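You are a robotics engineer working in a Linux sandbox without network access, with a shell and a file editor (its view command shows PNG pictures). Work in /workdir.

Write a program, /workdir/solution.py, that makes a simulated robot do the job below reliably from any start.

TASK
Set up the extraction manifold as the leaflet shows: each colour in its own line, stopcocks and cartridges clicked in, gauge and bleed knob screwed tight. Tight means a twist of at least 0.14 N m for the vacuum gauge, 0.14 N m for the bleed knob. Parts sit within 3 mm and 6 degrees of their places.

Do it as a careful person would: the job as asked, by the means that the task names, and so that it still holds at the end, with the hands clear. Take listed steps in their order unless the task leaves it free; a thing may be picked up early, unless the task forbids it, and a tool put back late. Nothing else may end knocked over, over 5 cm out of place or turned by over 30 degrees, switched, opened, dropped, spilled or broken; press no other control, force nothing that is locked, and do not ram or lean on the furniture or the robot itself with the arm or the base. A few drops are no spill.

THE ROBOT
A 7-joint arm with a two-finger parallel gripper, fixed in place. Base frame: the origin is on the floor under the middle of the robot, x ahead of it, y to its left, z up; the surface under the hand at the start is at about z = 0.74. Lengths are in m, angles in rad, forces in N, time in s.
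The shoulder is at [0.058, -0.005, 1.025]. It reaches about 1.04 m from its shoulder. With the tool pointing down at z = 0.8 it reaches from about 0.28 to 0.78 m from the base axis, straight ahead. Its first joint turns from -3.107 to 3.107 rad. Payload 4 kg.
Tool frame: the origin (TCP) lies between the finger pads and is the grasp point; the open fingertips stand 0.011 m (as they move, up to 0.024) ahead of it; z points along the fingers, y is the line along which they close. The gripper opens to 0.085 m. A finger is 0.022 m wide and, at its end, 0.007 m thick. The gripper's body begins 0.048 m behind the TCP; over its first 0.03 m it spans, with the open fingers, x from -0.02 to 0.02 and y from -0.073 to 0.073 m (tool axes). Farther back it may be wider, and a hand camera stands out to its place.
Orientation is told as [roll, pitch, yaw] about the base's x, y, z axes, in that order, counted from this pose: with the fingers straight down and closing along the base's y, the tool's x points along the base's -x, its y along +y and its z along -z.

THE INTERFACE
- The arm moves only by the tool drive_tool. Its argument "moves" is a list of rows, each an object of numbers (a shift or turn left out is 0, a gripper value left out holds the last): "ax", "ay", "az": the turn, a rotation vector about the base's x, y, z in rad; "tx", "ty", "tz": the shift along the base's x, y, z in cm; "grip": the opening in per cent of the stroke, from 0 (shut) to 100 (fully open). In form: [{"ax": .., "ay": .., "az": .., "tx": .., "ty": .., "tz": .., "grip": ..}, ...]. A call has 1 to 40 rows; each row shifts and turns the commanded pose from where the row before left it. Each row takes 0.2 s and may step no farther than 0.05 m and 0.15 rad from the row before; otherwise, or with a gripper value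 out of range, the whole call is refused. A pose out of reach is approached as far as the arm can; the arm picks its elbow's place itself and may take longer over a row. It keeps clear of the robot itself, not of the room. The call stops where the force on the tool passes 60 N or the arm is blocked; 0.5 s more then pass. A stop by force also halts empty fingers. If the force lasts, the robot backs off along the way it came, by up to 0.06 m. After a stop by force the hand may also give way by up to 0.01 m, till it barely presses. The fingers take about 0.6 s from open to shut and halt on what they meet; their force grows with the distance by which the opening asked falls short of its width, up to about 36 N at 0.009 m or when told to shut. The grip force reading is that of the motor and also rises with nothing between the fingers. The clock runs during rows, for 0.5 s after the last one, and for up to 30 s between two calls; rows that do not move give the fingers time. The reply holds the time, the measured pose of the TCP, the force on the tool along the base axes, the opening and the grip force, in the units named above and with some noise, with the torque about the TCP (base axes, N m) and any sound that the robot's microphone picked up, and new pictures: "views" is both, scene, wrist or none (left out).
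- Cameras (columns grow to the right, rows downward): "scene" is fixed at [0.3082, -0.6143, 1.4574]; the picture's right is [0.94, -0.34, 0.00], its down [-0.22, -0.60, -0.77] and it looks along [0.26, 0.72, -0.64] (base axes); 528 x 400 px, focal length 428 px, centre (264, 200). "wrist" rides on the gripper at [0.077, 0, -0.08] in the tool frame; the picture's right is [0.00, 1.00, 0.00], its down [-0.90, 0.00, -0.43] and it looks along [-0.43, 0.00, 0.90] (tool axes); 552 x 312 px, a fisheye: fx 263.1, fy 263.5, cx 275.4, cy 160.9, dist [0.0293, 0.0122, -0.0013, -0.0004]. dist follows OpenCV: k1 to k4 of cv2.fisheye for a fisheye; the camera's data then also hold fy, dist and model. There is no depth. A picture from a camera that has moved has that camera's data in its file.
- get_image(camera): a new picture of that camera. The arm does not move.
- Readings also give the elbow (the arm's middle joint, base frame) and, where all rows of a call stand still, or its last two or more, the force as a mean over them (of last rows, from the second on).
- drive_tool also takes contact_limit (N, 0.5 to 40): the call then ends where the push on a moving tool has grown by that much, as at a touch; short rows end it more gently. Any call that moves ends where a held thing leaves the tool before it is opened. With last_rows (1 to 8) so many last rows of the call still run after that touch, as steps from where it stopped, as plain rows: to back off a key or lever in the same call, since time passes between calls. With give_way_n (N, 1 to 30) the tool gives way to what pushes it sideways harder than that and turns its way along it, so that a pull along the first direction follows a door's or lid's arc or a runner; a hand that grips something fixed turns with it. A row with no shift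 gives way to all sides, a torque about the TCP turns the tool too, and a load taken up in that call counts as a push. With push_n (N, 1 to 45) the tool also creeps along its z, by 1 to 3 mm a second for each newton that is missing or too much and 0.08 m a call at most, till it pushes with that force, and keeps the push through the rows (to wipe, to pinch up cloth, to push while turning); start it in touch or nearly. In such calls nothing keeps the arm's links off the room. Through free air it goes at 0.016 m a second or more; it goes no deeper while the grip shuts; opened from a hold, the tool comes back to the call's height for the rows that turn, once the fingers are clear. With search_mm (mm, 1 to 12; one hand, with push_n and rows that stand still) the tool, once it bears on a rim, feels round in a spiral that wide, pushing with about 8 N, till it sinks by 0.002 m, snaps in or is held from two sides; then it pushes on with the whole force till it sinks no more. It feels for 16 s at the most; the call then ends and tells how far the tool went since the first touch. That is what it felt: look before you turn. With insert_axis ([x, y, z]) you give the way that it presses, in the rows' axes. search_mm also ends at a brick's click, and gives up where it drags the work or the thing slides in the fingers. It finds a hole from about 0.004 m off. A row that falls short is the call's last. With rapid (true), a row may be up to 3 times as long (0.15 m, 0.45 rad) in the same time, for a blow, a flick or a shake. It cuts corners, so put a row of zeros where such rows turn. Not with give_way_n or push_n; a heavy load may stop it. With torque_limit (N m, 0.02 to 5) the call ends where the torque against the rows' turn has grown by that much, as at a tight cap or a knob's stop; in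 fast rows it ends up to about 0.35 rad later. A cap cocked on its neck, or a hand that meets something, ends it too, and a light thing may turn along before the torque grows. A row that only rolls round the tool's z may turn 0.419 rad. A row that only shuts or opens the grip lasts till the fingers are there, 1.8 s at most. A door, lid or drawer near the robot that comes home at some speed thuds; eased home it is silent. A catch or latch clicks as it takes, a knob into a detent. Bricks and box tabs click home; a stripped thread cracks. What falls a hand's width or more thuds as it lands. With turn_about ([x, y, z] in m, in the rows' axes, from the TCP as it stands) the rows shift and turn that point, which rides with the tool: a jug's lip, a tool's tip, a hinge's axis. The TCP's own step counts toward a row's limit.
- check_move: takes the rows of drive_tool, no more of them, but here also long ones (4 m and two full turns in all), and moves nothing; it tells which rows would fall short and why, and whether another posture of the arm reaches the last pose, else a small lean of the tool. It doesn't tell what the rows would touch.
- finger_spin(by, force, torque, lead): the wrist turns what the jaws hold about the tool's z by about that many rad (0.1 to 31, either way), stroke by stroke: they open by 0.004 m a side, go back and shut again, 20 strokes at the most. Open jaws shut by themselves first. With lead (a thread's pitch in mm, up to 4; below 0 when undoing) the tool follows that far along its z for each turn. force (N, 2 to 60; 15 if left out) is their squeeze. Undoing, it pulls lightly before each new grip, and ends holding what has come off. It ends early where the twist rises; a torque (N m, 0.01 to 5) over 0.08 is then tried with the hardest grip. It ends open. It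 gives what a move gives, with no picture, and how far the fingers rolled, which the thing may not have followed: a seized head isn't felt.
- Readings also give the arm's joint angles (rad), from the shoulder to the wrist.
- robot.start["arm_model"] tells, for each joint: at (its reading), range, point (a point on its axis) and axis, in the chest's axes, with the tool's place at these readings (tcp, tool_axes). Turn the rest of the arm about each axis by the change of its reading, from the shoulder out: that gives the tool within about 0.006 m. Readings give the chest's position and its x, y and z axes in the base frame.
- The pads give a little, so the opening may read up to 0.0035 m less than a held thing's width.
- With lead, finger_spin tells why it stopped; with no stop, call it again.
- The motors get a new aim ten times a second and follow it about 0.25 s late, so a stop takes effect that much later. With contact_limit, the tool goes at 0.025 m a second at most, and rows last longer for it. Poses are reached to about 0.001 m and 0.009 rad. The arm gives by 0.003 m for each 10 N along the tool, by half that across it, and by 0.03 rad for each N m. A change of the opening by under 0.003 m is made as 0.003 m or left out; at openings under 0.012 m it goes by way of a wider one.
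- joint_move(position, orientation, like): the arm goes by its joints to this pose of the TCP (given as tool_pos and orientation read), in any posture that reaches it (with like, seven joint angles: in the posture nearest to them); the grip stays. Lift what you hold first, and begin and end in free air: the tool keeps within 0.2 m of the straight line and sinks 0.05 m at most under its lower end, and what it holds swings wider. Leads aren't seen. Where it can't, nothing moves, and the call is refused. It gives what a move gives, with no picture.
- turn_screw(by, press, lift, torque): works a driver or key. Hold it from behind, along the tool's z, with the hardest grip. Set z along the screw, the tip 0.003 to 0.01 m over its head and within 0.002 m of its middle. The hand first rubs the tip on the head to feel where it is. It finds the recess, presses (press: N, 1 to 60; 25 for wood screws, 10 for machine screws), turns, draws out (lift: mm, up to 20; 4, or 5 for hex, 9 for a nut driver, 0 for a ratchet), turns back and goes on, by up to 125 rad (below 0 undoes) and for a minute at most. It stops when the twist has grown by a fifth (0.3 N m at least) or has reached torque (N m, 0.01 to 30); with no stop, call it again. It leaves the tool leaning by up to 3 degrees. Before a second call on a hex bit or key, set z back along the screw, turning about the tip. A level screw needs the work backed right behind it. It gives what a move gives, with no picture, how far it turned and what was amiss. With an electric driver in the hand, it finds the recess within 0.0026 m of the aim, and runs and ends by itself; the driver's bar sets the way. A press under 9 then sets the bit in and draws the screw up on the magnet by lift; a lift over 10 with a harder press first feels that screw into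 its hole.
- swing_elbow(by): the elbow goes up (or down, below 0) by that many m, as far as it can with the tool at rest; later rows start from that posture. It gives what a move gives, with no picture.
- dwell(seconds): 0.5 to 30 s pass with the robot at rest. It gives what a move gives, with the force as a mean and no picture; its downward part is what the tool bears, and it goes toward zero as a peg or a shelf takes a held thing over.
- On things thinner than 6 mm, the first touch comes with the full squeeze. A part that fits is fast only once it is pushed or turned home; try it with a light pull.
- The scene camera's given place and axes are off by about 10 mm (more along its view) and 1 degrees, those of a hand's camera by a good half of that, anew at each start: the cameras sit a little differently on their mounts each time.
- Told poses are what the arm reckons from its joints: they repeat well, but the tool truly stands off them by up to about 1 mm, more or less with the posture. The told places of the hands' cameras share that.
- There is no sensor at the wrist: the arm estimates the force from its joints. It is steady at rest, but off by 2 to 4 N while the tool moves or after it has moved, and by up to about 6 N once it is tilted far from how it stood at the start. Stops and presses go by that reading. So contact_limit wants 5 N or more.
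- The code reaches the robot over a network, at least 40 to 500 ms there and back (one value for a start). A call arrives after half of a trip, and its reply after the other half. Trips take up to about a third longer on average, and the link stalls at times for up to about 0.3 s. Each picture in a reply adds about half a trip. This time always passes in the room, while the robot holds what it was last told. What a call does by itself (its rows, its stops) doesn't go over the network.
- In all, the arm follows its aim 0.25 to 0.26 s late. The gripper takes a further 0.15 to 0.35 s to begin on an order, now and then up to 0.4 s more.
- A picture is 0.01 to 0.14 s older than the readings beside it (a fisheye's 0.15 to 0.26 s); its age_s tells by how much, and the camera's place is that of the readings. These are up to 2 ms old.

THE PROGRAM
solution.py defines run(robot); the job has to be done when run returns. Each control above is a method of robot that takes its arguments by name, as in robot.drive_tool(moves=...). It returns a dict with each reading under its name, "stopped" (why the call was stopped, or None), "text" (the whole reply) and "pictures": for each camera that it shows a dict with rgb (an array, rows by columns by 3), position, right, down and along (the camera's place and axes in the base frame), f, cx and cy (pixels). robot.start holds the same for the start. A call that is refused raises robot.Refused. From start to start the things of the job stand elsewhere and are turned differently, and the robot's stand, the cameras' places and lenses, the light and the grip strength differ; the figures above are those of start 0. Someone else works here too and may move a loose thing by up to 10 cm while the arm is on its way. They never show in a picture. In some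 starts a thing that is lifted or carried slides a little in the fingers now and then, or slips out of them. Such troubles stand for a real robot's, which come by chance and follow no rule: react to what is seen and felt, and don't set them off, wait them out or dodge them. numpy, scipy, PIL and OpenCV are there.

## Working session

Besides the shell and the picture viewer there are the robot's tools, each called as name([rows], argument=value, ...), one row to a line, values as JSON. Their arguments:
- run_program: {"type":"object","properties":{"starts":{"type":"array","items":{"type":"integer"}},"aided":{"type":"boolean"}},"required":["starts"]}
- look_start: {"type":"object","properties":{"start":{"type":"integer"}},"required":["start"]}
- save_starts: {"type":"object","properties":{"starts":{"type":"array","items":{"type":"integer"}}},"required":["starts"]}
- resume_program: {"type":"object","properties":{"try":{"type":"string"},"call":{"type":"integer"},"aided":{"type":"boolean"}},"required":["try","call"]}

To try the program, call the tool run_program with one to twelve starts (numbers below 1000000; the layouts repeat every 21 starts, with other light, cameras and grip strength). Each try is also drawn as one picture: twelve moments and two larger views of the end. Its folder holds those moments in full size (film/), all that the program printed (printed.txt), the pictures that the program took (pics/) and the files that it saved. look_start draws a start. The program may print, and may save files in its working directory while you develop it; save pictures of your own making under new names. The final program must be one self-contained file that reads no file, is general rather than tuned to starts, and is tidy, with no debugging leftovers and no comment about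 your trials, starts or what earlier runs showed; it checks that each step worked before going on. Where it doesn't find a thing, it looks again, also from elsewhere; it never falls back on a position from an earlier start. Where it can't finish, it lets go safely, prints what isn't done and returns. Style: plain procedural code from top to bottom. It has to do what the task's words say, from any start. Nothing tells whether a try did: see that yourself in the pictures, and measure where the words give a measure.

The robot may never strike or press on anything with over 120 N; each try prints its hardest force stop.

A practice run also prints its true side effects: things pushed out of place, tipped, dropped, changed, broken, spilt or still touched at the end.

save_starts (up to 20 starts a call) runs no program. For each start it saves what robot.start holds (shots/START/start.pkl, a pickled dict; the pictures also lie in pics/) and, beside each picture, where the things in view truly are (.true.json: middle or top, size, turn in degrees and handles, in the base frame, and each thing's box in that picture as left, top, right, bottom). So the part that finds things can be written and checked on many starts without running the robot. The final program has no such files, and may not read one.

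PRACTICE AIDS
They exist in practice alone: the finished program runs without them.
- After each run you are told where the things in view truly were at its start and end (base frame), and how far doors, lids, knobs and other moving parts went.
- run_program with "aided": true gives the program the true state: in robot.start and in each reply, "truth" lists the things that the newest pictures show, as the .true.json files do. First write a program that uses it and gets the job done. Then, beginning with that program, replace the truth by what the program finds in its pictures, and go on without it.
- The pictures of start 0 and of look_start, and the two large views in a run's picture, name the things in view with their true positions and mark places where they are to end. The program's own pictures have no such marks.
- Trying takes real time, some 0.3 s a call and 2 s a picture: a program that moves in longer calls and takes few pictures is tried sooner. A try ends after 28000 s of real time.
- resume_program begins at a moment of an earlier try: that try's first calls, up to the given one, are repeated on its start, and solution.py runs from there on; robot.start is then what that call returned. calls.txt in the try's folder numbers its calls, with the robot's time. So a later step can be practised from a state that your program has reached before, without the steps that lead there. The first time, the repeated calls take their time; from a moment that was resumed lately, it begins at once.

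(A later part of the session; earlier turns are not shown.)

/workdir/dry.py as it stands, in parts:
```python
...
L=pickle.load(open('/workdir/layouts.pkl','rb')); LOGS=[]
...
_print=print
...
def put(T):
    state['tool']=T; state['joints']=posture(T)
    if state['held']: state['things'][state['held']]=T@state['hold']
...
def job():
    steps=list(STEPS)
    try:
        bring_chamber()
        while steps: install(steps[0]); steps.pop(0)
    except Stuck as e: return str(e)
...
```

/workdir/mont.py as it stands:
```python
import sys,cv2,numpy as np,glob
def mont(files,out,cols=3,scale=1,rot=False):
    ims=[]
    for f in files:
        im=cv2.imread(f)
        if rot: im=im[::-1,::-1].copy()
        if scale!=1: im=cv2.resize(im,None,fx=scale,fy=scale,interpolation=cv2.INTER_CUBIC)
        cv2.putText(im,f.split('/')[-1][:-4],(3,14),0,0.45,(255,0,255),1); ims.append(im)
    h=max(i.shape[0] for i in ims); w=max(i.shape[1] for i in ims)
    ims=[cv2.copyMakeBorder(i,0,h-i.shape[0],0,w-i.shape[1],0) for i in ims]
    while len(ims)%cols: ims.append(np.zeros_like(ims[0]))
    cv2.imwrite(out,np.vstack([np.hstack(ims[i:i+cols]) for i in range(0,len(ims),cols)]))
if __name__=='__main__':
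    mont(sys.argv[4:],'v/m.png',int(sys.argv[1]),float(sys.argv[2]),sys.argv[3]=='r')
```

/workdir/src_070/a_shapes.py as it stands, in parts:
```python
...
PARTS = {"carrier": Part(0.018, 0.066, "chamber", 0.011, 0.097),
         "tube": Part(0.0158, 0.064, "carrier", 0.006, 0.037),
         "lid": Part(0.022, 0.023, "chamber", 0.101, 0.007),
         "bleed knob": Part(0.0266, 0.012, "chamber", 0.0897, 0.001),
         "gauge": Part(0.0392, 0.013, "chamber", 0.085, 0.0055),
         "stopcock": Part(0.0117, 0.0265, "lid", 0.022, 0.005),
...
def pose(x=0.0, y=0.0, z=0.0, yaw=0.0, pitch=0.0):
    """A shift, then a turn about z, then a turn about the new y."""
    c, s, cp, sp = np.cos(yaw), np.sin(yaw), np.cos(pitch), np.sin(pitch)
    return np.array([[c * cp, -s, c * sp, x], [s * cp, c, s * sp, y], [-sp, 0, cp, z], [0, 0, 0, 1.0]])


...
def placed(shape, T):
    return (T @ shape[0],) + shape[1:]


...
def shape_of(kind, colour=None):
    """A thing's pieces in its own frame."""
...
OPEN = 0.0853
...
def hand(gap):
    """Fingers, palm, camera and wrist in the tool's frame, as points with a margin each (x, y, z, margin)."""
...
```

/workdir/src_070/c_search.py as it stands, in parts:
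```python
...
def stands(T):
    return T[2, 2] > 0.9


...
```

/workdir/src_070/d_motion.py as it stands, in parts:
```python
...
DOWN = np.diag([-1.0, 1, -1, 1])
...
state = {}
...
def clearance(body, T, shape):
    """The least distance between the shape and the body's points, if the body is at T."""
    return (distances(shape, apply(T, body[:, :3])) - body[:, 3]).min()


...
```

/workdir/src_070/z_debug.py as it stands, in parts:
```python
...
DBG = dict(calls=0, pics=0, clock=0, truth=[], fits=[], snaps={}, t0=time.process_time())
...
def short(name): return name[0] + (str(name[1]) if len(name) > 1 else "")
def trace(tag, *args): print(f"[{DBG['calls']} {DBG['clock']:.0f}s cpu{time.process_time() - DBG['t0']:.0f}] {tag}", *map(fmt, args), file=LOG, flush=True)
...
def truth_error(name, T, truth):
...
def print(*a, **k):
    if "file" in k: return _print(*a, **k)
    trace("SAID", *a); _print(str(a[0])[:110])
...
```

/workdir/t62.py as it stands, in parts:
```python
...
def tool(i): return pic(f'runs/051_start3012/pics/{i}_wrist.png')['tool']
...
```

```bash
cd /workdir && cat dry.py && cat src/z_debug.py && cat build.py && cp solution.py solution_final_070.py
```

```text
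# dry.py FROM TO : the planner on recombined layouts, with a robot that does what it is told
from dev import *
use('c_search','d_motion','e_things','f_job')
import copy
np.set_printoptions(precision=3,suppress=True,linewidth=170)
L=pickle.load(open('/workdir/layouts.pkl','rb')); LOGS=[]
VERB=os.environ.get('V'); HARD=os.environ.get('HARD')
def trace(*a):
    if a[0] in('TROUBLE','make room','make way','make room early','slide','   WAY OUT'): LOGS.append(' '.join(map(str,a[:3])))
    if VERB and a[0] not in ('   trouble','   LOW'): _print(*a)
_print=print
def print(*a):
    LOGS.append('SAID '+str(a[0]))
def trace_step(*a): pass
trace_route=trace_reply=trace_fit=trace_seat=trace_picture=trace_step
DBG={'reply':None}
def trace_grasp(name,way): state['gap']=way.width
def put(T):
    state['tool']=T; state['joints']=posture(T)
    if state['held']: state['things'][state['held']]=T@state['hold']
def move(*goals,gap=None,**o):
    if goals: put(goals[-1])
    if gap is not None: state['gap']=min(gap,OPEN)
    return {'stopped':None}
def travel(g): put(g)
carry=travel
def jaws(g): state['gap']=min(max(g,0.008),OPEN)
def photograph(): return None
def locate(n): pass
def recheck(*a): return np.ones(200,bool)
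def regard_hold(p): return True
def sits(n): return True
_put_down=put_down
def put_down(T):
    n=state['held']; _put_down(T); state['things'][n]=T
def set_in(name):
    hover(name); move(lined_up(name)); state['on'][name]=(PARTS[name[0]].host,)
    if name[0]=='cartridge': state['held']=None; state['things'][name]=seat_of(name)
def handle_turn(name): return wrap(yaw_of(inverse(seat_of(name))@state['things'][name]))
def clicks(): return True
def screw_tight(name):
    state['held']=None; state['things'][name]=raised(seat_of(name),0.0805-PARTS[name[0]].height)
def survey(): pass
SMALL=('stopcock','cup','gauge','bleed knob')
def corner(s): return np.array([s['area'][0][0]-0.025,s['end']])
def layout(seed):
    rng=np.random.default_rng(seed)
    while True:
        a,b=(copy.deepcopy(L[k][1]) for k in rng.integers(21,size=2))
        s=b; t={n:T for n,T in b['things'].items() if n[0] in('leaflet','apparatus','holder')}; on={}
        state.clear(); state.update(s); state.update(things=t,on=on,fallen=set(),missed=collections.Counter(),held=None)
        d=corner(b)-corner(a); f,e=corner(b)
        def free(n,T,m,kind=None):
            body=outside_of(kind or n,0.008); P=apply(T,body[:,:3]); sh=obstacles(); sh=picked(sh,sh[0][:,2,3]>TABLE)
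            return P[:,0].min()>f+.012 and P[:,1].max()<e-.012 and clearance(body,T,sh)>m
        ok=True
        for n in (('chamber',),('rack',),('lid',),('carrier',)):
            for k in range(60):
                src=a if rng.random()<.6 else L[rng.integers(21)][1]
                if HARD and n[0]=='chamber': src=L[rng.choice([0,6,20,18,0,6,20,3,4])][1]
                T0=pose(*(corner(b)-corner(src)))@src['things'][n]
                yaw=rng.uniform(0,6.28) if n[0] in('lid','carrier') and rng.random()<.6 else rng.normal(0,.12)+np.pi*(n[0]=='chamber' and rng.random()<.1)
                T=pose(*rng.normal(0,.02,2))@T0@pose(yaw=yaw)
                if free(n,T,.02) and .36<np.hypot(*T[:2,3])<(.8 if HARD and n[0]=='chamber' else .85): break
            else: ok=False; break
            t[n]=T
        if not ok: continue
        for kind,row in ROWS.items():
            for line,slot in enumerate(rng.permutation(4)): t[kind,line]=t['rack',]@pose(SLOTS[slot],row,.004); on[kind,line]=('rack',)
        for n in [n for n in STEPS if n[0] in SMALL]:
            for k in range(200):
                src=L[rng.integers(21)][1]; m=(n[0],int(rng.integers(4)))[:len(n)]; T0=src['things'][m]; mid=middle_of(n[0],T0)
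                if floor_under(n[0],T0)>TABLE or mid[2]>TABLE+.027 or stands(T0) and T0[2,3]>TABLE+.003: continue
                p=mid[:2]+corner(b)-corner(src)+rng.normal(0,.02,2)
                T=pose(*p,yaw=rng.uniform(0,6.28))@pose(*-mid[:2])@T0
                if free(n,T,.003) and .34<np.hypot(*p)<.86 and (abs(apply(inverse(t['chamber',]),[*p,0])[:2])>[.108,.045]).any(): break
            else: ok=False; break
            t[n]=T
        if ok: break
    put(pose(.45,.1,1.1)@DOWN); state['gap']=OPEN
def job():
    steps=list(STEPS)
    try:
        bring_chamber()
        while steps: install(steps[0]); steps.pop(0)
    except Stuck as e: return str(e)
if __name__=='__main__':
    for seed in range(int(sys.argv[1]),int(sys.argv[2])):
        layout(seed); LOGS.clear(); t0=time.process_time()
        try: r=job()
        except Exception as e:
            import traceback; r='CRASH '+traceback.format_exc()[-300:]
        _print(seed,'FAIL '+r if r else 'ok','%.0fs'%(time.process_time()-t0),dict(collections.Counter(' '.join(l.split()[:2]) if not l.startswith('slide') else 'slide' for l in LOGS if not l.startswith('SAID'))),flush=True)


# ---- development only
import sys, pickle, time, traceback, base64
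np.set_printoptions(precision=2, suppress=True, linewidth=200)
DBG = dict(calls=0, pics=0, clock=0, truth=[], fits=[], snaps={}, t0=time.process_time())
LOG = open("log.txt", "w")
def fmt(a): return f"{a:.3f}" if isinstance(a, (float, np.floating)) else str(a)
def short(name): return name[0] + (str(name[1]) if len(name) > 1 else "")
def trace(tag, *args): print(f"[{DBG['calls']} {DBG['clock']:.0f}s cpu{time.process_time() - DBG['t0']:.0f}] {tag}", *map(fmt, args), file=LOG, flush=True)
_note = note
def note(reply):
    DBG["clock"] = reply["clock"]; DBG["truth"] = reply.get("truth") or DBG["truth"]; DBG["reply"] = reply
    if "heard" in reply["text"]: trace("   HEARD", [l for l in reply["text"].split("\n") if "heard" in l])
    if reply["stopped"] and "as much as was asked" not in reply["stopped"] and "torque asked" not in reply["stopped"]: trace("   STOP", reply["stopped"][:150], reply["ft_force"])
    return _note(reply)
def call(control, **arguments):
    reply = getattr(state["robot"], control)(**arguments)
    DBG["calls"] += 1
    return note(reply)
def trace_picture(p):
    DBG["pics"] += 1; p["id"] = DBG["pics"]; p["gap"] = state["gap"]; p["tool"] = state["tool"]; p["truth"] = DBG["reply"].get("truth", [])
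def trace_route(routes):
    m = max(r[0] for r in routes)
    if m < 0: trace("   ROUTE margin", m)
TN = {"chamber": "vacuum chamber", "carrier": "carrier", "lid": "lid", "tube": "collection", "cartridge": "cartridge", "stopcock": "stopcock", "cup": "cup"}
def truth_error(name, T, truth):
    mid = apply(T, {"chamber": [.0315, .01, .054], "stopcock": [0, -.0035, .0175], "carrier": [0, 0, .043], "lid": [0, 0, .0205]}.get(name[0], [0, 0, HEIGHT.get(name[0], 0) / 2]))
    c = [t for t in truth if TN.get(name[0], "?") in t["name"]]
    if not c: return ""
    t = min(c, key=lambda t: np.linalg.norm(mid - t["centre"]))
    if np.linalg.norm(mid - t["centre"]) > .025: return "T:none"
    s = "T:" + ",".join("%.1f" % v for v in (mid - t["centre"]) * 1000)
    if name[0] in ("chamber", "carrier", "lid", "stopcock"):
        s += " %.1fdeg" % np.degrees(wrap((yaw_of(T) if stands(T) else heading_of(T) + np.pi / 2) - np.radians(t["yaw"])))
    return s + (" tilt%d" % t["tilt"] if t["tilt"] else "")
def trace_fit(tag, name, T, share, pictures, ref=None):
    ref = state["things"].get(name) if ref is None else ref
    if T is None: return trace("  " + tag, short(name), "none")
    d = "" if ref is None else "d " + ",".join("%.1f" % v for v in (T[:3, 3] - ref[:3, 3]) * 1000) + " r " + ",".join("%.1f" % v for v in np.degrees(unscrew(T @ inverse(ref))[3:]))
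    ps = best_views(pictures, middle_of(name[0], T), 3) or pictures
    if tag == "seek": d += " at %.3f %.3f %.3f %d%s" % (*T[:3, 3], np.degrees(heading_of(T)), "" if stands(T) else " lying")
    trace("  " + tag, "#%d" % len(DBG["fits"]), short(name), "%.2f" % share, d, truth_error(name, T, ps[0]["truth"]) if ps else "")
    DBG["fits"].append(dict(tag=tag, name=name, T=T, share=share, ref=ref, things=dict(state["things"]), truth=ps[0]["truth"] if ps else [], pics=[(p["id"], p["gap"], p["pose"], p["tool"]) for p in ps]))
def trace_grasp(name, way): trace("  grasp", short(name), "gap %.4f" % state["gap"], "force", DBG["reply"]["grip_force"], "off", (state["tool"][:3, 3] - way.tool[:3, 3]) * 1000)
def trace_seat(name, left, reply): trace("  seat", short(name), "left %.1f" % (left * 1000), "F", reply["ft_force"], "touch" if reply["stopped"] else "free")
def trace_reply(tag, r): trace("  " + tag, r["tool_pos"], r["ft_force"], r["finger_gap"], r.get("fingers rolled", ""), (r["stopped"] or "")[:60])
def trace_step(steps):
    trace("STEP", short(steps[0]))
    DBG["snaps"][DBG["calls"]] = pickle.dumps((list(steps), {k: v for k, v in state.items() if k != "robot"}))
_run = run
_print = print
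def print(*a, **k):
    if "file" in k: return _print(*a, **k)
    trace("SAID", *a); _print(str(a[0])[:110])
def run(robot):
    try: _run(robot)
    except Exception: trace("CRASH", traceback.format_exc()); print(traceback.format_exc()[-300:])
    finally:
        pickle.dump(dict(fits=DBG["fits"], snaps=DBG["snaps"]), open("debug.pkl", "wb")); trace("END pics", DBG["pics"])
import sys,glob
final='final' in sys.argv
out=''
for f in sorted(glob.glob('/workdir/src/*.py')):
    if final and 'debug' in f: continue
    out+=''.join(l for l in open(f) if not(final and '#DBG' in l))
open('/workdir/solution.py','w').write(out); compile(out,'s','exec'); print(len(out.split('\n')),'lines')
```

```bash
cd /workdir && grep -n "def hand" -A42 src/a_shapes.py; grep -n "def recognise" -A32 src/*.py | cut -d- -f3- ; grep -n "def rests_of" -A28 src/*.py | cut -d- -f3-; grep -n "^PARTS" -B6 -A24 src/a_shapes.py
```

```text
319:def hand(gap):
320-    """Fingers, palm, camera and wrist in the tool's frame, as points with a margin each (x, y, z, margin)."""
321-    pieces = [(piece, 0.007 if i < 4 else 0.011) for i, piece in enumerate(zip(*fingers(gap)))]
322-    span = 0.063 + 0.11 * gap
323-    pieces += [(box(-.014, .014, -span, span, -.1, -.05, PLAIN), 0.012),
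324-               (box(-.02, .02, -.045, .045, -.1, -.05, PLAIN), 0.014),
325-               (box(.03, .10, -.04, .04, -.14, -.065, PLAIN), 0.016),
326-               (cylinder(.045, -.36, -.09, PLAIN), 0.024)]
327-    return np.concatenate([np.insert(surface(*piece[:3], spacing), 3, max(spacing - 0.009, 0) / 2, axis=1)
328-                           for piece, spacing in pieces])
src/c_search.py:201:def recognise(kind, shape, T, pictures, blockers, fallen, floor):
    """Fits a thing near T.

    One that lies is also tried end for end and in its other ways of lying, one that has fallen in all ways.
    """
    tried, (x, y, _) = [(0, T)], middle_of(kind, T)
    for rest, turns in rests_of(kind, fallen, floor):
        if fallen and kind in HEIGHT:
            tried += [(0, pose(x, y, yaw=turn) @ rest) for turn in turns]
        if lies(T) and lies(rest):
            tried += [(0, pose(x, y, yaw=heading_of(T) + flip) @ pose(shift) @ rest)
                      for flip, shift in itertools.product((0, np.pi), (0, -0.008, 0.008, -0.016, 0.016))]
    return likeliest(kind, shape, tried, pictures, blockers)


def table_edge(pictures, low, high, axis, sense):
    """Where the grey table ends along an axis, if the pictures show that."""
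    plan = plan_of(pictures, low, high)
    tint, light = (sum(values * weight for values, _, weight in slices(plan, TABLE, layer)).sum(1 - axis)
                   for layer in (TINTED, DARK))
    weight = sum(weight for _, _, weight in slices(plan, TABLE, DARK)).sum(1 - axis)
    profile = (tint / (light + 1e-6))[::sense]
    rises = np.array([profile[i:i + 12].min() - np.median(profile[i - 12:i]) for i in range(12, len(profile) - 12)])
    rises[weight[::sense][24:] < 100] = 0
    places = (plan["grid"][:, 0, 0], plan["grid"][0, :, 1])[axis][::sense][12:-12]
    return places[rises.argmax()] if rises.max() > 0.14 else None


def calibrated(pictures, shape, T, mount):
    """The hand camera's error on its mount, corrected by pictures of one thing taken from several sides.

    Also gives the share of the thing's edges that were met.
    """
src/c_search.py:101:def rests_of(kind, fallen, floor):
    """The ways in which a thing may rest on a floor, over the origin, each with the turns worth trying.

    A floor over the table may have holes for a part to stand in.
    """
    def turns(count):
        return np.arange(count) * 2 * np.pi / count

    def lying(height, roll=0.0, pitch=np.pi / 2):
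        return pose(z=floor + height, pitch=pitch) @ pose(z=-HEIGHT[kind] / 2, yaw=roll), turns(16)

    spins, holed = turns(8 if kind == "stopcock" else 1), int(floor > TABLE)
    upright, upturned = (pose(z=floor), spins), (pose(z=floor + HEIGHT.get(kind, 0), pitch=np.pi), spins)
    if kind == "stopcock":
        return ([lying(0.007, roll) for roll in (0.33, -0.6, -1.57, -2.54, -3.47)]
                + [(pose(z=floor - 0.0055), spins)] * holed + [upturned] * fallen)
    if kind == "cup":
        return ([upright, lying(0.0142), lying(0.0142, pitch=1.134)]
                + [(pose(z=floor - 0.012), spins)] * holed + [upturned] * fallen)
    if kind == "gauge":
        return [upright] + [lying(0.0199), lying(0.0166, pitch=0.888), upturned] * fallen
    if kind == "bleed knob":
        return [upright] + [lying(0.0135), lying(0.0128, pitch=1.317), upturned] * fallen
    if kind in ROWS:
        return [lying(0.008)]
    return [(pose(z=floor), np.linspace(-0.1, 0.1, 7) if kind in ("leaflet", "apparatus") else turns(120))]


def stands(T):
27-ROWS = {"tube": 0.024, "cartridge": -0.024}         # across the rack
28-HEIGHT = {"tube": 0.080, "cartridge": 0.070, "stopcock": 0.035, "cup": 0.048, "gauge": 0.028, "bleed knob": 0.025}
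29-
30-# How wide a part is where it is held, how far over its foot the fingertips stand, what it goes into,
31-# how far over that thing's foot it comes to rest by its own weight, and how deep it has entered by then.
32-Part = collections.namedtuple("Part", "width level host height depth")
33:PARTS = {"carrier": Part(0.018, 0.066, "chamber", 0.011, 0.097),
34-         "tube": Part(0.0158, 0.064, "carrier", 0.006, 0.037),
35-         "lid": Part(0.022, 0.023, "chamber", 0.101, 0.007),
36-         "bleed knob": Part(0.0266, 0.012, "chamber", 0.0897, 0.001),
37-         "gauge": Part(0.0392, 0.013, "chamber", 0.085, 0.0055),
38-         "stopcock": Part(0.0117, 0.0265, "lid", 0.022, 0.005),
39-         "cartridge": Part(0.0158, 0.051, "lid", 0.048, 0.008),
40-         "cup": Part(0.0281, 0.028, "lid", 0.104, 0.014)}
41-
42-# A thing's name is its kind and, if it has one, its line. These are the leaflet's steps.
43-STEPS = ([("carrier",)] + [("tube", line) for line in range(4)] + [("lid",), ("bleed knob",), ("gauge",)]
44-         + [(kind, line) for kind in ("stopcock", "cartridge", "cup") for line in range(4)])
45-
46-
47-class Stuck(Exception):
48-    """A step that can't be done."""
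49-
50-
51-class Lost(Stuck):
52-    """A thing that can't be found anywhere."""
53-
54-
55-# ---------------------------------------------------------------- poses
56-
57-def pose(x=0.0, y=0.0, z=0.0, yaw=0.0, pitch=0.0):
```

```bash
cd /workdir && cat > tight.py <<'EOF'
# tight.py real | FROM TO : how near each planned grasp comes to a loose neighbour
import sys
args=sys.argv[1:]
exec(open('/workdir/dry.py').read().split("if __name__")[0])
NEAR=[]
def trace_grasp(name,way):
    state['gap']=way.width
    for o,T in state['things'].items():
        if o==name or o[0] not in PARTS or o in state['on'] : continue
        sh=placed(shape_of(*o),T)
        c=min(clearance(hand(round(way.width+.011,3)),pose(*off)@way.tool,sh) for off in (0*way.back,.012*way.back,.03*way.back,.06*way.back))
        if c<0.006: NEAR.append('%s>%s%s %.1f'%(''.join(map(str,name))[:4],o[0][:4],'^' if stands(T) else '',c*1000))
def real(k):
    s=copy.deepcopy(L[k][1]); state.clear(); state.update(s); state.update(fallen=set(),missed=collections.Counter(),held=None)
    put(pose(.45,.1,1.1)@DOWN); state['gap']=OPEN
for k in range(int(args[1]),int(args[2])):
    (real if args[0]=='real' else layout)(k); LOGS.clear(); NEAR.clear(); t0=time.process_time()
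    r=job()
    _print(k,'FAIL '+r if r else 'ok','%.0fs'%(time.process_time()-t0),NEAR,dict(collections.Counter(' '.join(l.split()[:2]) if not l.startswith('slide') else 'slide' for l in LOGS if not l.startswith('SAID'))),flush=True)
EOF
(python3 tight.py real 0 11 > t_a.txt 2>&1 & python3 tight.py real 11 21 > t_b.txt 2>&1; wait); cat t_a.txt t_b.txt
```

```text
0 ok 16s [] {'slide': 1, 'make room': 1}
1 ok 25s ['stop>cup^ 2.1'] {'slide': 1, 'make room': 2}
2 ok 11s [] {'make room': 1}
3 ok 8s ['stop>cup^ 2.0'] {'slide': 1}
4 ok 13s [] {}
5 ok 22s ['stop>cup^ 3.5'] {'make room': 1}
6 ok 21s [] {'make way': 1, 'slide': 1, 'make room': 1}
7 ok 31s [] {'slide': 1}
8 ok 19s [] {'slide': 1}
9 ok 13s ['stop>cup^ 3.0'] {}
10 ok 56s [] {'make way': 1, 'WAY OUT': 1, 'slide': 1, 'make room': 1}
11 ok 34s ['stop>cup^ 4.6'] {'make way': 1, 'slide': 1, 'make room': 1}
12 ok 18s [] {'make room': 2}
13 ok 38s [] {'slide': 1, 'make room': 3}
14 ok 109s [] {'make way': 2, 'slide': 1, 'make room': 1}
15 ok 18s [] {'make room': 1}
16 ok 10s [] {}
17 ok 63s ['stop>cup^ 4.4'] {'slide': 1}
18 ok 11s ['stop>cup^ 5.7'] {'slide': 1}
19 ok 12s [] {'make room': 1}
20 ok 18s [] {'make way': 1, 'slide': 1, 'make room': 1}
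```

```bash
cd /workdir && cp -r src src_070b && diff -r src src_070 && python3 - <<'EOF'
p='src/z_debug.py'
s=open(p).read()
s=s.replace('''def trace_grasp(name, way): trace("  grasp",''','''def trace_near(name, way):
    for o, T in state["things"].items():
        if o == name or o[0] not in PARTS or o in state["on"]: continue
        c = min(clearance(hand(round(way.width + .011, 3)), pose(*off) @ way.tool, placed(shape_of(*o), T)) for off in (0 * way.back, .012 * way.back, .03 * way.back, .06 * way.back))
        if c < 0.012: trace("   NEAR", short(name), short(o), c * 1000, "stands" if stands(T) else "lies", truth_error(o, T, DBG["truth"]), way.tool[:3, 3], way.tool[:3, 2])
def trace_grasp(name, way): trace_near(name, way); trace("  grasp",''')
open(p,'w').write(s)
EOF
python3 build.py
```

```text
2022 lines
```

run_program(starts=[6013], aided=true)

```text
start 6013: the program ran to its end; ended at 2075 s after 781 calls; force stops 0; side effects: none; picture: runs/072_start6013/film.png
truly, at the start (base frame, m): glass vacuum chamber middle [0.597, 0.188, 0.794], turned 82.0 degrees; tube carrier middle [0.399, 0.443, 0.783], turned 7.0 degrees; chamber lid middle [0.45, 0.21, 0.76], turned -90.0 degrees; collection tube middle [0.607, 0.437, 0.784], turned -116.0 degrees; sample cup middle [0.326, -0.047, 0.764], turned 17.0 degrees; collection tube middle [0.648, 0.52, 0.784], turned -116.0 degrees; sample cup middle [0.486, -0.18, 0.764], turned -123.0 degrees; collection tube middle [0.587, 0.396, 0.784], turned -116.0 degrees; sample cup middle [0.514, -0.054, 0.764], turned 66.0 degrees; collection tube middle [0.628, 0.478, 0.784], turned -116.0 degrees; sample cup middle [0.675, -0.081, 0.764], turned 108.0 degrees; stopcock middle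 [0.549, -0.006, 0.746], turned -133.0 degrees; sorbent cartridge middle [0.544, 0.417, 0.779], turned -116.0 degrees; stopcock middle [0.471, -0.103, 0.746], turned 47.0 degrees; sorbent cartridge middle [0.564, 0.458, 0.779], turned -116.0 degrees; stopcock middle [0.396, 0.052, 0.746], turned 27.0 degrees
truly, at the end (base frame, m): glass vacuum chamber middle [0.604, 0.172, 0.794], turned 90.0 degrees; tube carrier middle [0.613, 0.139, 0.794], turned 90.0 degrees; chamber lid middle [0.614, 0.141, 0.861], turned 90.0 degrees; sample cup middle [0.614, 0.214, 0.969], turned 122.0 degrees; sample cup middle [0.614, 0.069, 0.969], turned -92.0 degrees; sample cup middle [0.615, 0.173, 0.969], turned 81.0 degrees; collection tube middle [0.613, 0.21, 0.797], turned -76.0 degrees; sample cup middle [0.614, 0.11, 0.969], turned -118.0 degrees; stopcock middle [0.617, 0.069, 0.879], turned 90.0 degrees; sorbent cartridge middle [0.614, 0.069, 0.924], turned -150.0 degrees; stopcock middle [0.617, 0.109, 0.879], turned 89.0 degrees; sorbent cartridge middle [0.614, 0.109, 0.924], turned -92.0 degrees; stopcock middle [0.618, 0.173, 0.879], turned 89.0 degrees; sorbent cartridge middle [0.614, 0.173, 0.924], turned -150.0 degrees; stopcock middle [0.618, 0.213, 0.879], turned 91.0 degrees; sorbent cartridge middle [0.614, 0.213, 0.924], turned -90.0 degrees
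The manifold is set up.
```

```bash
cd /workdir && md5sum solution.py solution_final_070.py && ls runs | tail -3 && grep -E "NEAR|TROUBLE|STEP stopcock|grip \('stopcock|seek .* cup|confirm .* cup|slide" runs/072_start6013/log.txt | cut -c1-190 | head -50
```

```text
95b34bb0c4f0a2be50641a1421c0cd2c  solution.py
b46f43832a0aa9167efab3291f86b8c3  solution_final_070.py
071_start6022
071_start6023
072_start6013
[47 130s cpu39]   seek #28 cup0 0.81  at 0.487 -0.180 0.740 0 T:0.8,-0.2,0.0
[47 130s cpu40]   seek #29 cup1 0.79  at 0.676 -0.081 0.740 0 T:0.8,0.3,0.0
[47 130s cpu41]   seek #30 cup2 0.80  at 0.514 -0.054 0.740 0 T:0.1,0.0,0.0
[47 130s cpu43]   seek #31 cup3 0.76  at 0.327 -0.048 0.740 0 T:0.7,-0.7,0.0
[61 210s cpu59] slide 2 [0.6  0.16] 1.440 [0.62 0.14] 1.560 [0.02 0.04 0.11]
[300 1001s cpu74] STEP stopcock0
[306 1013s cpu77] grip ('stopcock', 0) (1, False)
[378 1213s cpu82] STEP stopcock1
[385 1229s cpu84] grip ('stopcock', 1) (3, True)
[394 1245s cpu84]    NEAR stopcock1 cup0 11.565 stands T:0.8,-0.2,0.0 [ 0.48 -0.12  0.77] [ 0.  0. -1.]
[394 1245s cpu84]    NEAR stopcock1 cup2 8.709 stands T:0.1,0.0,0.0 [ 0.48 -0.12  0.77] [ 0.  0. -1.]
[408 1277s cpu90] grip ('stopcock', 1) (0, False)
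[459 1397s cpu94] STEP stopcock2
[466 1416s cpu96] grip ('stopcock', 2) (0, False)
[500 1494s cpu98] STEP stopcock3
[507 1511s cpu100] grip ('stopcock', 3) (94, True)
[514 1520s cpu100]    NEAR stopcock3 cup2 11.168 stands T:0.1,0.0,0.0 [ 0.45 -0.05  0.76] [ 0.  0. -1.]
[528 1553s cpu105] grip ('stopcock', 3) (0, False)
[677 1883s cpu114]   confirm #189 cup0 0.74 d 0.3,0.4,0.0 r 0.0,0.0,0.0 T:1.1,0.2,0.0
[677 1883s cpu114]   confirm #190 cup0 0.77 d 0.1,-0.3,0.0 r 0.0,0.0,0.0 T:1.2,-0.1,0.0
[701 1929s cpu115]   confirm #198 cup1 0.72 d 0.1,0.6,0.0 r 0.0,0.0,0.0 T:0.9,0.9,0.0
[701 1929s cpu115]   confirm #199 cup1 0.77 d 0.2,-0.1,0.0 r 0.0,0.0,0.0 T:1.1,0.8,0.0
[727 1982s cpu117]   confirm #207 cup2 0.77 d 0.5,1.1,0.0 r 0.0,0.0,0.0 T:0.6,1.1,0.0
[727 1982s cpu117]   confirm #208 cup2 0.79 d 0.2,-0.3,0.0 r 0.0,0.0,0.0 T:0.8,0.8,0.0
[751 2028s cpu118]   confirm #216 cup3 0.81 d 0.4,0.4,0.0 r 0.0,0.0,0.0 T:1.1,-0.3,0.0
[751 2028s cpu118]   confirm #217 cup3 0.83 d 0.0,-0.2,0.0 r 0.0,0.0,0.0 T:1.1,-0.4,0.0
```

```bash
cd /workdir && cat runs/071_start6013/pics/357_wrist.json | head -c 900; echo; ls runs/072_start6013/pics | grep png | awk -F_ '$1>=335 && $1<=400' | tr '\n' ' '; echo; sed -n 322,345p runs/071_start6013/calls.txt | tr '\n' ';'; echo; awk '/STEP stopcock0/,/STEP stopcock1/' runs/072_start6013/log.txt | cut -c1-170 | head -24
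```

```text
{"position": [0.5167, 0.0303, 0.9329], "right": [-0.6937, -0.7203, -0.0053], "down": [-0.6262, 0.6067, -0.4896], "along": [0.3559, -0.3363, -0.8719], "f": 263.1, "cx": 275.4, "cy": 160.9, "fy": 263.5, "dist": [0.0293, 0.0122, -0.0013, -0.0004], "model": "fisheye", "age_s": 0.238}
336_wrist.png 338_wrist.png 348_wrist.png 352_wrist.png 357_wrist.png 366_wrist.png 368_wrist.png 376_wrist.png 379_wrist.png 389_wrist.png 391_wrist.png 
322 1086.2 s drive_tool;323 1087.7 s drive_tool;324 1090.2 s drive_tool;325 1091.4 s drive_tool;326 1092.8 s drive_tool;327 1093.7 s drive_tool;328 1104.5 s joint_move;329 1105.3 s drive_tool;330 1106.2 s drive_tool;331 1118.4 s joint_move;332 1119.2 s drive_tool;333 1121.3 s drive_tool;334 1126.6 s joint_move;335 1127.5 s drive_tool;336 1129.4 s drive_tool;337 1130.6 s drive_tool;338 1131.8 s drive_tool;339 1132.8 s drive_tool;340 1134.3 s drive_tool;341 1141.7 s joint_move;342 1142.5 s drive_tool;343 1154.5 s joint_move;344 1155.3 s drive_tool;345 1157.4 s drive_tool;
[300 1001s cpu74] STEP stopcock0
[306 1013s cpu75]   confirm #107 stopcock0 0.75 d 0.1,0.8,-0.1 r 0.8,-0.4,-0.4 T:1.2,1.1,-0.2 -1.6deg tilt90
[306 1013s cpu76]   confirm #108 stopcock0 0.74 d -0.1,0.1,-0.0 r 0.1,0.0,0.6 T:1.0,1.0,-0.2 -1.0deg tilt90
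[306 1013s cpu77] grip ('stopcock', 0) (1, False)
[311 1031s cpu77]   recheck #109 stopcock0 0.68 d -0.2,0.3,-0.2 r -0.0,0.0,0.0 T:0.8,1.3,-0.5 -0.9deg tilt90
[315 1036s cpu77]   grasp stopcock0 gap 0.0112 force 29.300 off [-0.29  0.12 -0.36]
[316 1038s cpu77]    LOW 0 
[317 1040s cpu77]    REPLAN [ 0.1   0.4  -0.62  2.06  1.37  1.22 -2.3 ] [ 0.25  0.4  -0.46  2.06  1.77  1.16 -2.95]
[320 1048s cpu77]   recheck #110 lid 0.55 d -0.5,0.1,-0.2 r 0.0,-0.0,0.3 T:0.7,0.7,0.3 -0.3deg
[320 1048s cpu77]   hold #111 stopcock0 0.67 d 0.2,0.4,-1.3 r 0.4,0.0,-3.9 T:0.3,0.8,-0.1 -3.7deg
[322 1050s cpu78]   recheck #112 lid 0.59 d -0.2,0.9,-0.4 r 0.0,-0.0,0.2 T:0.5,1.6,0.1 -0.0deg
[322 1050s cpu78]   hold #113 stopcock0 0.57 d -0.3,0.4,-0.8 r 0.2,0.0,-3.6 T:0.5,0.7,-0.1 -3.6deg tilt1
[324 1054s cpu78]   seat stopcock0 left -0.1 F [0.4, -0.4, 2.1] touch
[332 1073s cpu78]   recheck #114 lid 0.70 d 0.2,-0.5,0.1 r 0.0,0.0,0.1 T:0.8,1.1,0.6 0.0deg
[332 1073s cpu79]   handle #115 stopcock0 1.00 d 0.0,0.0,0.0 r -0.0,0.1,162.9 T:0.4,0.1,-0.5 -1.1deg
[344 1118s cpu79]   recheck #116 lid 0.81 d -0.2,-0.0,0.1 r -0.0,0.0,-0.0 T:0.5,1.1,0.6 0.0deg
[344 1118s cpu80]   handle #117 stopcock0 1.00 d 0.0,0.0,0.0 r 0.0,-0.0,-0.1 T:0.0,1.1,-0.4 -1.1deg
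[351 1134s cpu80]   push [0.6161, 0.07, 0.9128] [-3.0, -0.8, 5.2] 0.011  stopped in row 18: the force on the tool changed by as much 
[357 1158s cpu80]   recheck #118 lid 0.81 d 0.4,-0.2,-0.0 r 0.0,-0.0,0.0 T:0.9,0.9,0.5 0.0deg
[357 1158s cpu81]   handle #119 stopcock0 1.00 d 0.0,0.0,0.0 r 0.0,-0.0,-13.0 T:0.3,1.1,-0.4 -2.0deg
[369 1194s cpu81]   recheck #120 lid 0.83 d -0.6,0.6,-0.0 r 0.0,-0.0,-0.0 T:0.3,1.5,0.5 0.0deg
[369 1194s cpu82]   handle #121 stopcock0 1.00 d 0.0,0.0,0.0 r -0.0,0.0,1.6 T:0.8,0.6,-0.4 0.6deg
[376 1210s cpu82]    HEARD ['heard: snap']
[376 1210s cpu82]   push [0.6143, 0.0706, 0.9114] [0.4, -0.6, 1.3] 0.011  stopped in row 18: the force on the tool changed by as much 
```

```bash
cd /workdir && sed -n 298,324p runs/071_start6013/calls.txt | tr '\n' ';'; echo; sed -n 298,324p runs/072_start6013/calls.txt | tr '\n' ';'; echo; for r in 071 072; do for n in 357 365 366; do f=runs/${r}_start6013/pics/${n}_wrist.json; [ -f $f ] && echo $r $n $(cut -c1-160 $f); done; done; python3 mont.py 2 1.5 r runs/071_start6013/pics/357_wrist.png runs/071_start6013/pics/365_wrist.png runs/072_start6013/pics/357_wrist.png runs/072_start6013/pics/366_wrist.png
```

```text
298 988.1 s finger_spin;299 1029.7 s finger_spin;300 1030.7 s drive_tool;301 1032.1 s drive_tool;302 1033.2 s drive_tool;303 1035.9 s joint_move;304 1036.7 s drive_tool;305 1042.9 s joint_move;306 1044.0 s drive_tool;307 1044.9 s drive_tool;308 1048.9 s drive_tool;309 1050.3 s drive_tool;310 1061.3 s joint_move;311 1062.5 s drive_tool;312 1063.3 s drive_tool;313 1064.8 s drive_tool;314 1065.5 s drive_tool;315 1067.4 s drive_tool;316 1068.6 s drive_tool;317 1070.0 s drive_tool;318 1071.5 s drive_tool;319 1083.1 s joint_move;320 1083.9 s drive_tool;321 1085.4 s drive_tool;322 1086.2 s drive_tool;323 1087.7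 s drive_tool;324 1090.2 s drive_tool;
298 998.5 s finger_spin;299 999.6 s drive_tool;300 1001.0 s drive_tool;301 1002.0 s drive_tool;302 1004.5 s joint_move;303 1005.3 s drive_tool;304 1011.5 s joint_move;305 1012.5 s drive_tool;306 1013.3 s drive_tool;307 1016.7 s drive_tool;308 1018.0 s drive_tool;309 1029.0 s joint_move;310 1030.2 s drive_tool;311 1031.0 s drive_tool;312 1032.5 s drive_tool;313 1033.4 s drive_tool;314 1035.2 s drive_tool;315 1036.4 s drive_tool;316 1037.9 s drive_tool;317 1039.8 s drive_tool;318 1046.4 s joint_move;319 1047.2 s drive_tool;320 1048.1 s drive_tool;321 1049.5 s drive_tool;322 1050.3 s drive_tool;323 1051.7 s drive_tool;324 1054.1 s drive_tool;
071 357 {"position": [0.5167, 0.0303, 0.9329], "right": [-0.6937, -0.7203, -0.0053], "down": [-0.6262, 0.6067, -0.4896], "along": [0.3559, -0.3363, -0.8719], "f": 263.1
071 365 {"position": [0.6015, 0.196, 0.9628], "right": [0.9951, 0.0986, 0.0038], "down": [0.0445, -0.4831, 0.8744], "along": [0.0881, -0.87, -0.4851], "f": 263.1, "cx":
072 357 {"position": [0.5169, 0.0315, 0.9328], "right": [-0.6955, -0.7185, -0.004], "down": [-0.6233, 0.606, -0.4942], "along": [0.3576, -0.3413, -0.8693], "f": 263.1,
072 366 {"position": [0.6226, -0.0556, 0.9644], "right": [-0.9968, -0.0801, -0.0007], "down": [-0.0397, 0.4877, 0.8721], "along": [-0.0696, 0.8693, -0.4893], "f": 263.1
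```

View /workdir/v/m.png

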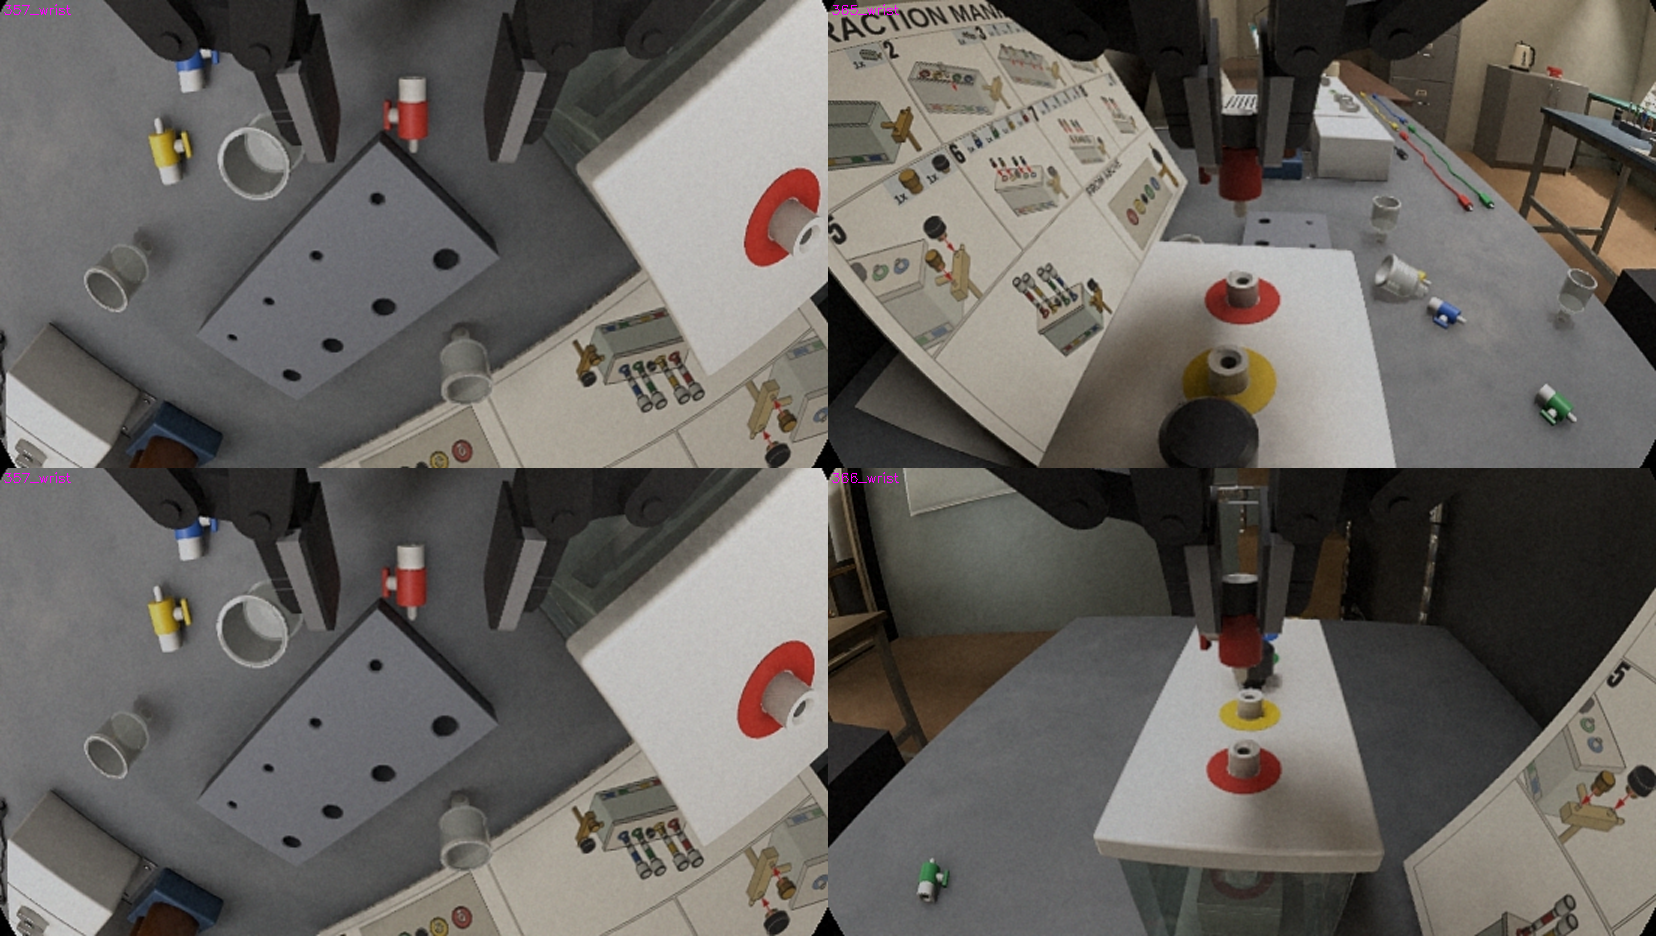

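```bash
cd /workdir && cat > solution.py <<'EOF'
def run(robot):
    print(robot.start["tool_pos"], robot.start["orientation"], robot.start["joint angles"])
    for camera in ("scene", "wrist"):
        for t in robot.get_image(camera=camera).get("truth", []):
            if "cup" in t["name"]:
                print(camera, t["centre"], t["tilt"])
EOF
```

```text
(no output)
```

resume_program(try="071_start6013", call=318, aided=true)

```text
start 6013: the program ran to its end; ended at 1072 s after 2 calls; force stops 0; side effects: spe tap red is still touched; picture: runs/073_start6013/film.png
truly, at the start (base frame, m): glass vacuum chamber middle [0.597, 0.188, 0.794], turned 82.0 degrees; tube carrier middle [0.399, 0.443, 0.783], turned 7.0 degrees; chamber lid middle [0.45, 0.21, 0.76], turned -90.0 degrees; collection tube middle [0.607, 0.437, 0.784], turned -116.0 degrees; sample cup middle [0.326, -0.047, 0.764], turned 17.0 degrees; collection tube middle [0.648, 0.52, 0.784], turned -116.0 degrees; sample cup middle [0.486, -0.18, 0.764], turned -123.0 degrees; collection tube middle [0.587, 0.396, 0.784], turned -116.0 degrees; sample cup middle [0.514, -0.054, 0.764], turned 66.0 degrees; collection tube middle [0.628, 0.478, 0.784], turned -116.0 degrees; sample cup middle [0.675, -0.081, 0.764], turned 108.0 degrees; stopcock middle [0.549, -0.006, 0.746], turned -133.0 degrees; sorbent cartridge middle [0.544, 0.417, 0.779], turned -116.0 degrees; stopcock middle [0.471, -0.103, 0.746], turned 47.0 degrees; sorbent cartridge middle [0.564, 0.458, 0.779], turned -116.0 degrees; stopcock middle [0.396, 0.052, 0.746], turned 27.0 degrees
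truly, at the end (base frame, m): glass vacuum chamber middle [0.604, 0.174, 0.794], turned 90.0 degrees; tube carrier middle [0.613, 0.141, 0.794], turned 89.0 degrees; chamber lid middle [0.614, 0.142, 0.861], turned 90.0 degrees; sample cup middle [0.326, -0.047, 0.764], turned 17.0 degrees; sample cup middle [0.486, -0.18, 0.764], turned -123.0 degrees; sample cup middle [0.483, -0.088, 0.754], turned 111.0 degrees; collection tube middle [0.614, 0.212, 0.797], turned -76.0 degrees; sample cup middle [0.675, -0.081, 0.764], turned 108.0 degrees; stopcock middle [0.549, -0.006, 0.896], turned -141.0 degrees; sorbent cartridge middle [0.544, 0.417, 0.779], turned -116.0 degrees; stopcock middle [0.471, -0.103, 0.746], turned 47.0 degrees; sorbent cartridge middle [0.564, 0.458, 0.779], turned -116.0 degrees; stopcock middle [0.396, 0.052, 0.746], turned 27.0 degrees; sorbent cartridge middle [0.605, 0.541, 0.779], turned -116.0 degrees; stopcock middle [0.454, -0.052, 0.746], turned 44.0 degrees; sorbent cartridge middle [0.584, 0.5, 0.779], turned -116.0 degrees
[0.5314, 0.0162, 0.9143] [-0.002, 0.953, 2.376] [0.201, 0.63, -0.524, 2.164, 1.571, 1.218, -2.653]
scene [0.326, -0.047, 0.764] 0
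scene [0.486, -0.18, 0.764] 0
scene [0.483, -0.088, 0.754] 65
scene [0.675, -0.081, 0.764] 0
wrist [0.326, -0.047, 0.764] 0
wrist [0.486, -0.18, 0.764] 0
wrist [0.483, -0.088, 0.754] 65
wrist [0.675, -0.081, 0.764] 0
```

```bash
cd /workdir && cp solution.py stub.py && cp solution_final_070.py solution.py && md5sum solution.py
```

```text
b46f43832a0aa9167efab3291f86b8c3  solution.py
```

```bash
cd /workdir && cp stub.py solution.py
```

```text
(no output)
```

resume_program(try="071_start6013", call=315, aided=true)

```text
start 6013: the program ran to its end; ended at 1068 s after 2 calls; force stops 0; side effects: none; picture: runs/074_start6013/film.png
truly, at the start (base frame, m): glass vacuum chamber middle [0.597, 0.188, 0.794], turned 82.0 degrees; tube carrier middle [0.399, 0.443, 0.783], turned 7.0 degrees; chamber lid middle [0.45, 0.21, 0.76], turned -90.0 degrees; collection tube middle [0.607, 0.437, 0.784], turned -116.0 degrees; sample cup middle [0.326, -0.047, 0.764], turned 17.0 degrees; collection tube middle [0.648, 0.52, 0.784], turned -116.0 degrees; sample cup middle [0.486, -0.18, 0.764], turned -123.0 degrees; collection tube middle [0.587, 0.396, 0.784], turned -116.0 degrees; sample cup middle [0.514, -0.054, 0.764], turned 66.0 degrees; collection tube middle [0.628, 0.478, 0.784], turned -116.0 degrees; sample cup middle [0.675, -0.081, 0.764], turned 108.0 degrees; stopcock middle [0.549, -0.006, 0.746], turned -133.0 degrees; sorbent cartridge middle [0.544, 0.417, 0.779], turned -116.0 degrees; stopcock middle [0.471, -0.103, 0.746], turned 47.0 degrees; sorbent cartridge middle [0.564, 0.458, 0.779], turned -116.0 degrees; stopcock middle [0.396, 0.052, 0.746], turned 27.0 degrees
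truly, at the end (base frame, m): glass vacuum chamber middle [0.604, 0.174, 0.794], turned 90.0 degrees; tube carrier middle [0.613, 0.141, 0.794], turned 89.0 degrees; chamber lid middle [0.614, 0.142, 0.861], turned 90.0 degrees; collection tube middle [0.612, 0.069, 0.797], turned -75.0 degrees; sample cup middle [0.326, -0.047, 0.764], turned 17.0 degrees; collection tube middle [0.613, 0.108, 0.797], turned -76.0 degrees; sample cup middle [0.486, -0.18, 0.764], turned -123.0 degrees; collection tube middle [0.613, 0.172, 0.797], turned -60.0 degrees; sample cup middle [0.483, -0.088, 0.754], turned 111.0 degrees; collection tube middle [0.614, 0.212, 0.797], turned -76.0 degrees; sample cup middle [0.675, -0.081, 0.764], turned 108.0 degrees; stopcock middle [0.549, -0.006, 0.746], turned -133.0 degrees; sorbent cartridge middle [0.544, 0.417, 0.779], turned -116.0 degrees; stopcock middle [0.471, -0.103, 0.746], turned 47.0 degrees; sorbent cartridge middle [0.564, 0.458, 0.779], turned -116.0 degrees; stopcock middle [0.396, 0.052, 0.746], turned 27.0 degrees
[0.5319, 0.0161, 0.7638] [-0.012, 0.953, 2.365] [0.274, 1.054, -0.415, 2.157, 1.85, 1.304, -3.065]
scene [0.326, -0.047, 0.764] 0
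scene [0.486, -0.18, 0.764] 0
scene [0.483, -0.088, 0.754] 65
scene [0.675, -0.081, 0.764] 0
wrist [0.326, -0.047, 0.764] 0
wrist [0.486, -0.18, 0.764] 0
wrist [0.483, -0.088, 0.754] 65
wrist [0.675, -0.081, 0.764] 0
```

```bash
cd /workdir && cp solution_final_070.py solution.py && md5sum solution.py; ls runs/074_start6013/pics; python3 mont.py 2 1.5 n $(ls runs/074_start6013/pics/*.png | tail -2)
```

```text
b46f43832a0aa9167efab3291f86b8c3  solution.py
362_scene.json
362_scene.png
363_wrist.json
363_wrist.png
```

View /workdir/v/m.png

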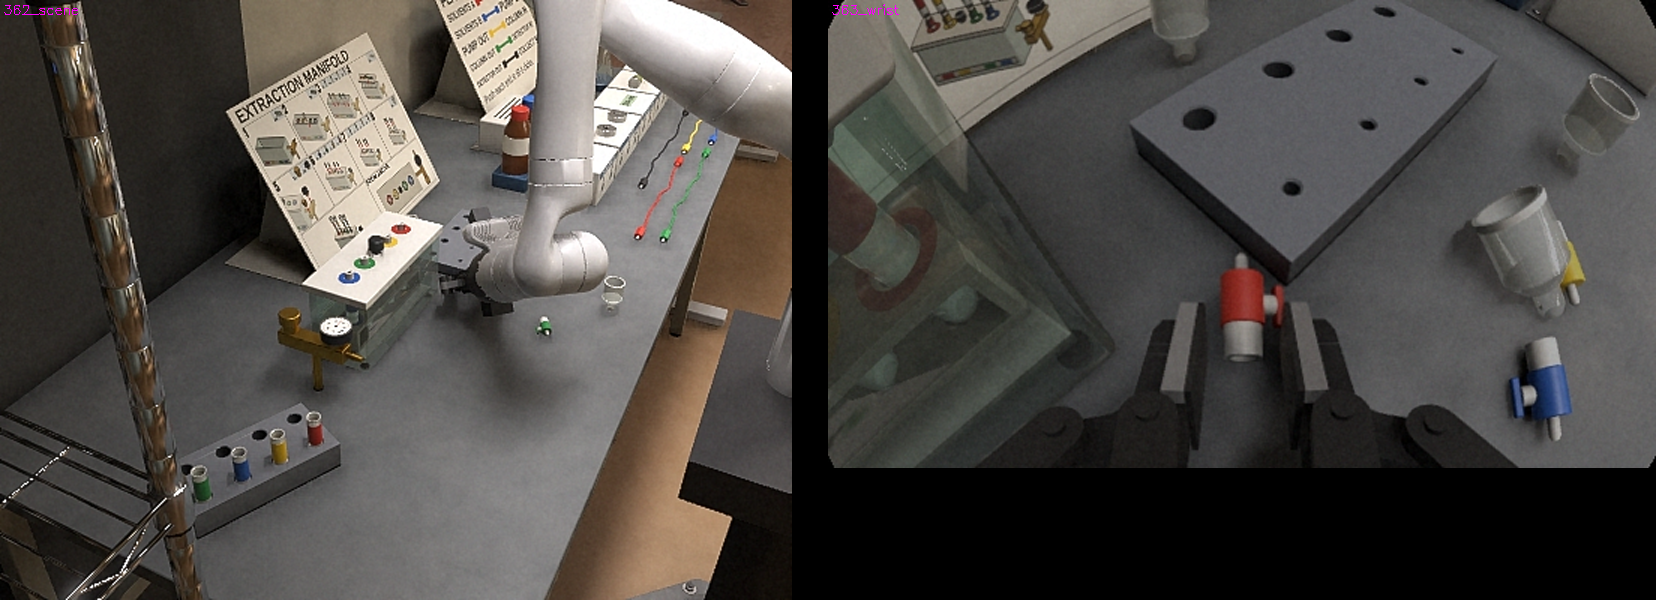

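```bash
cd /workdir && cp stub.py solution.py
```

```text
(no output)
```

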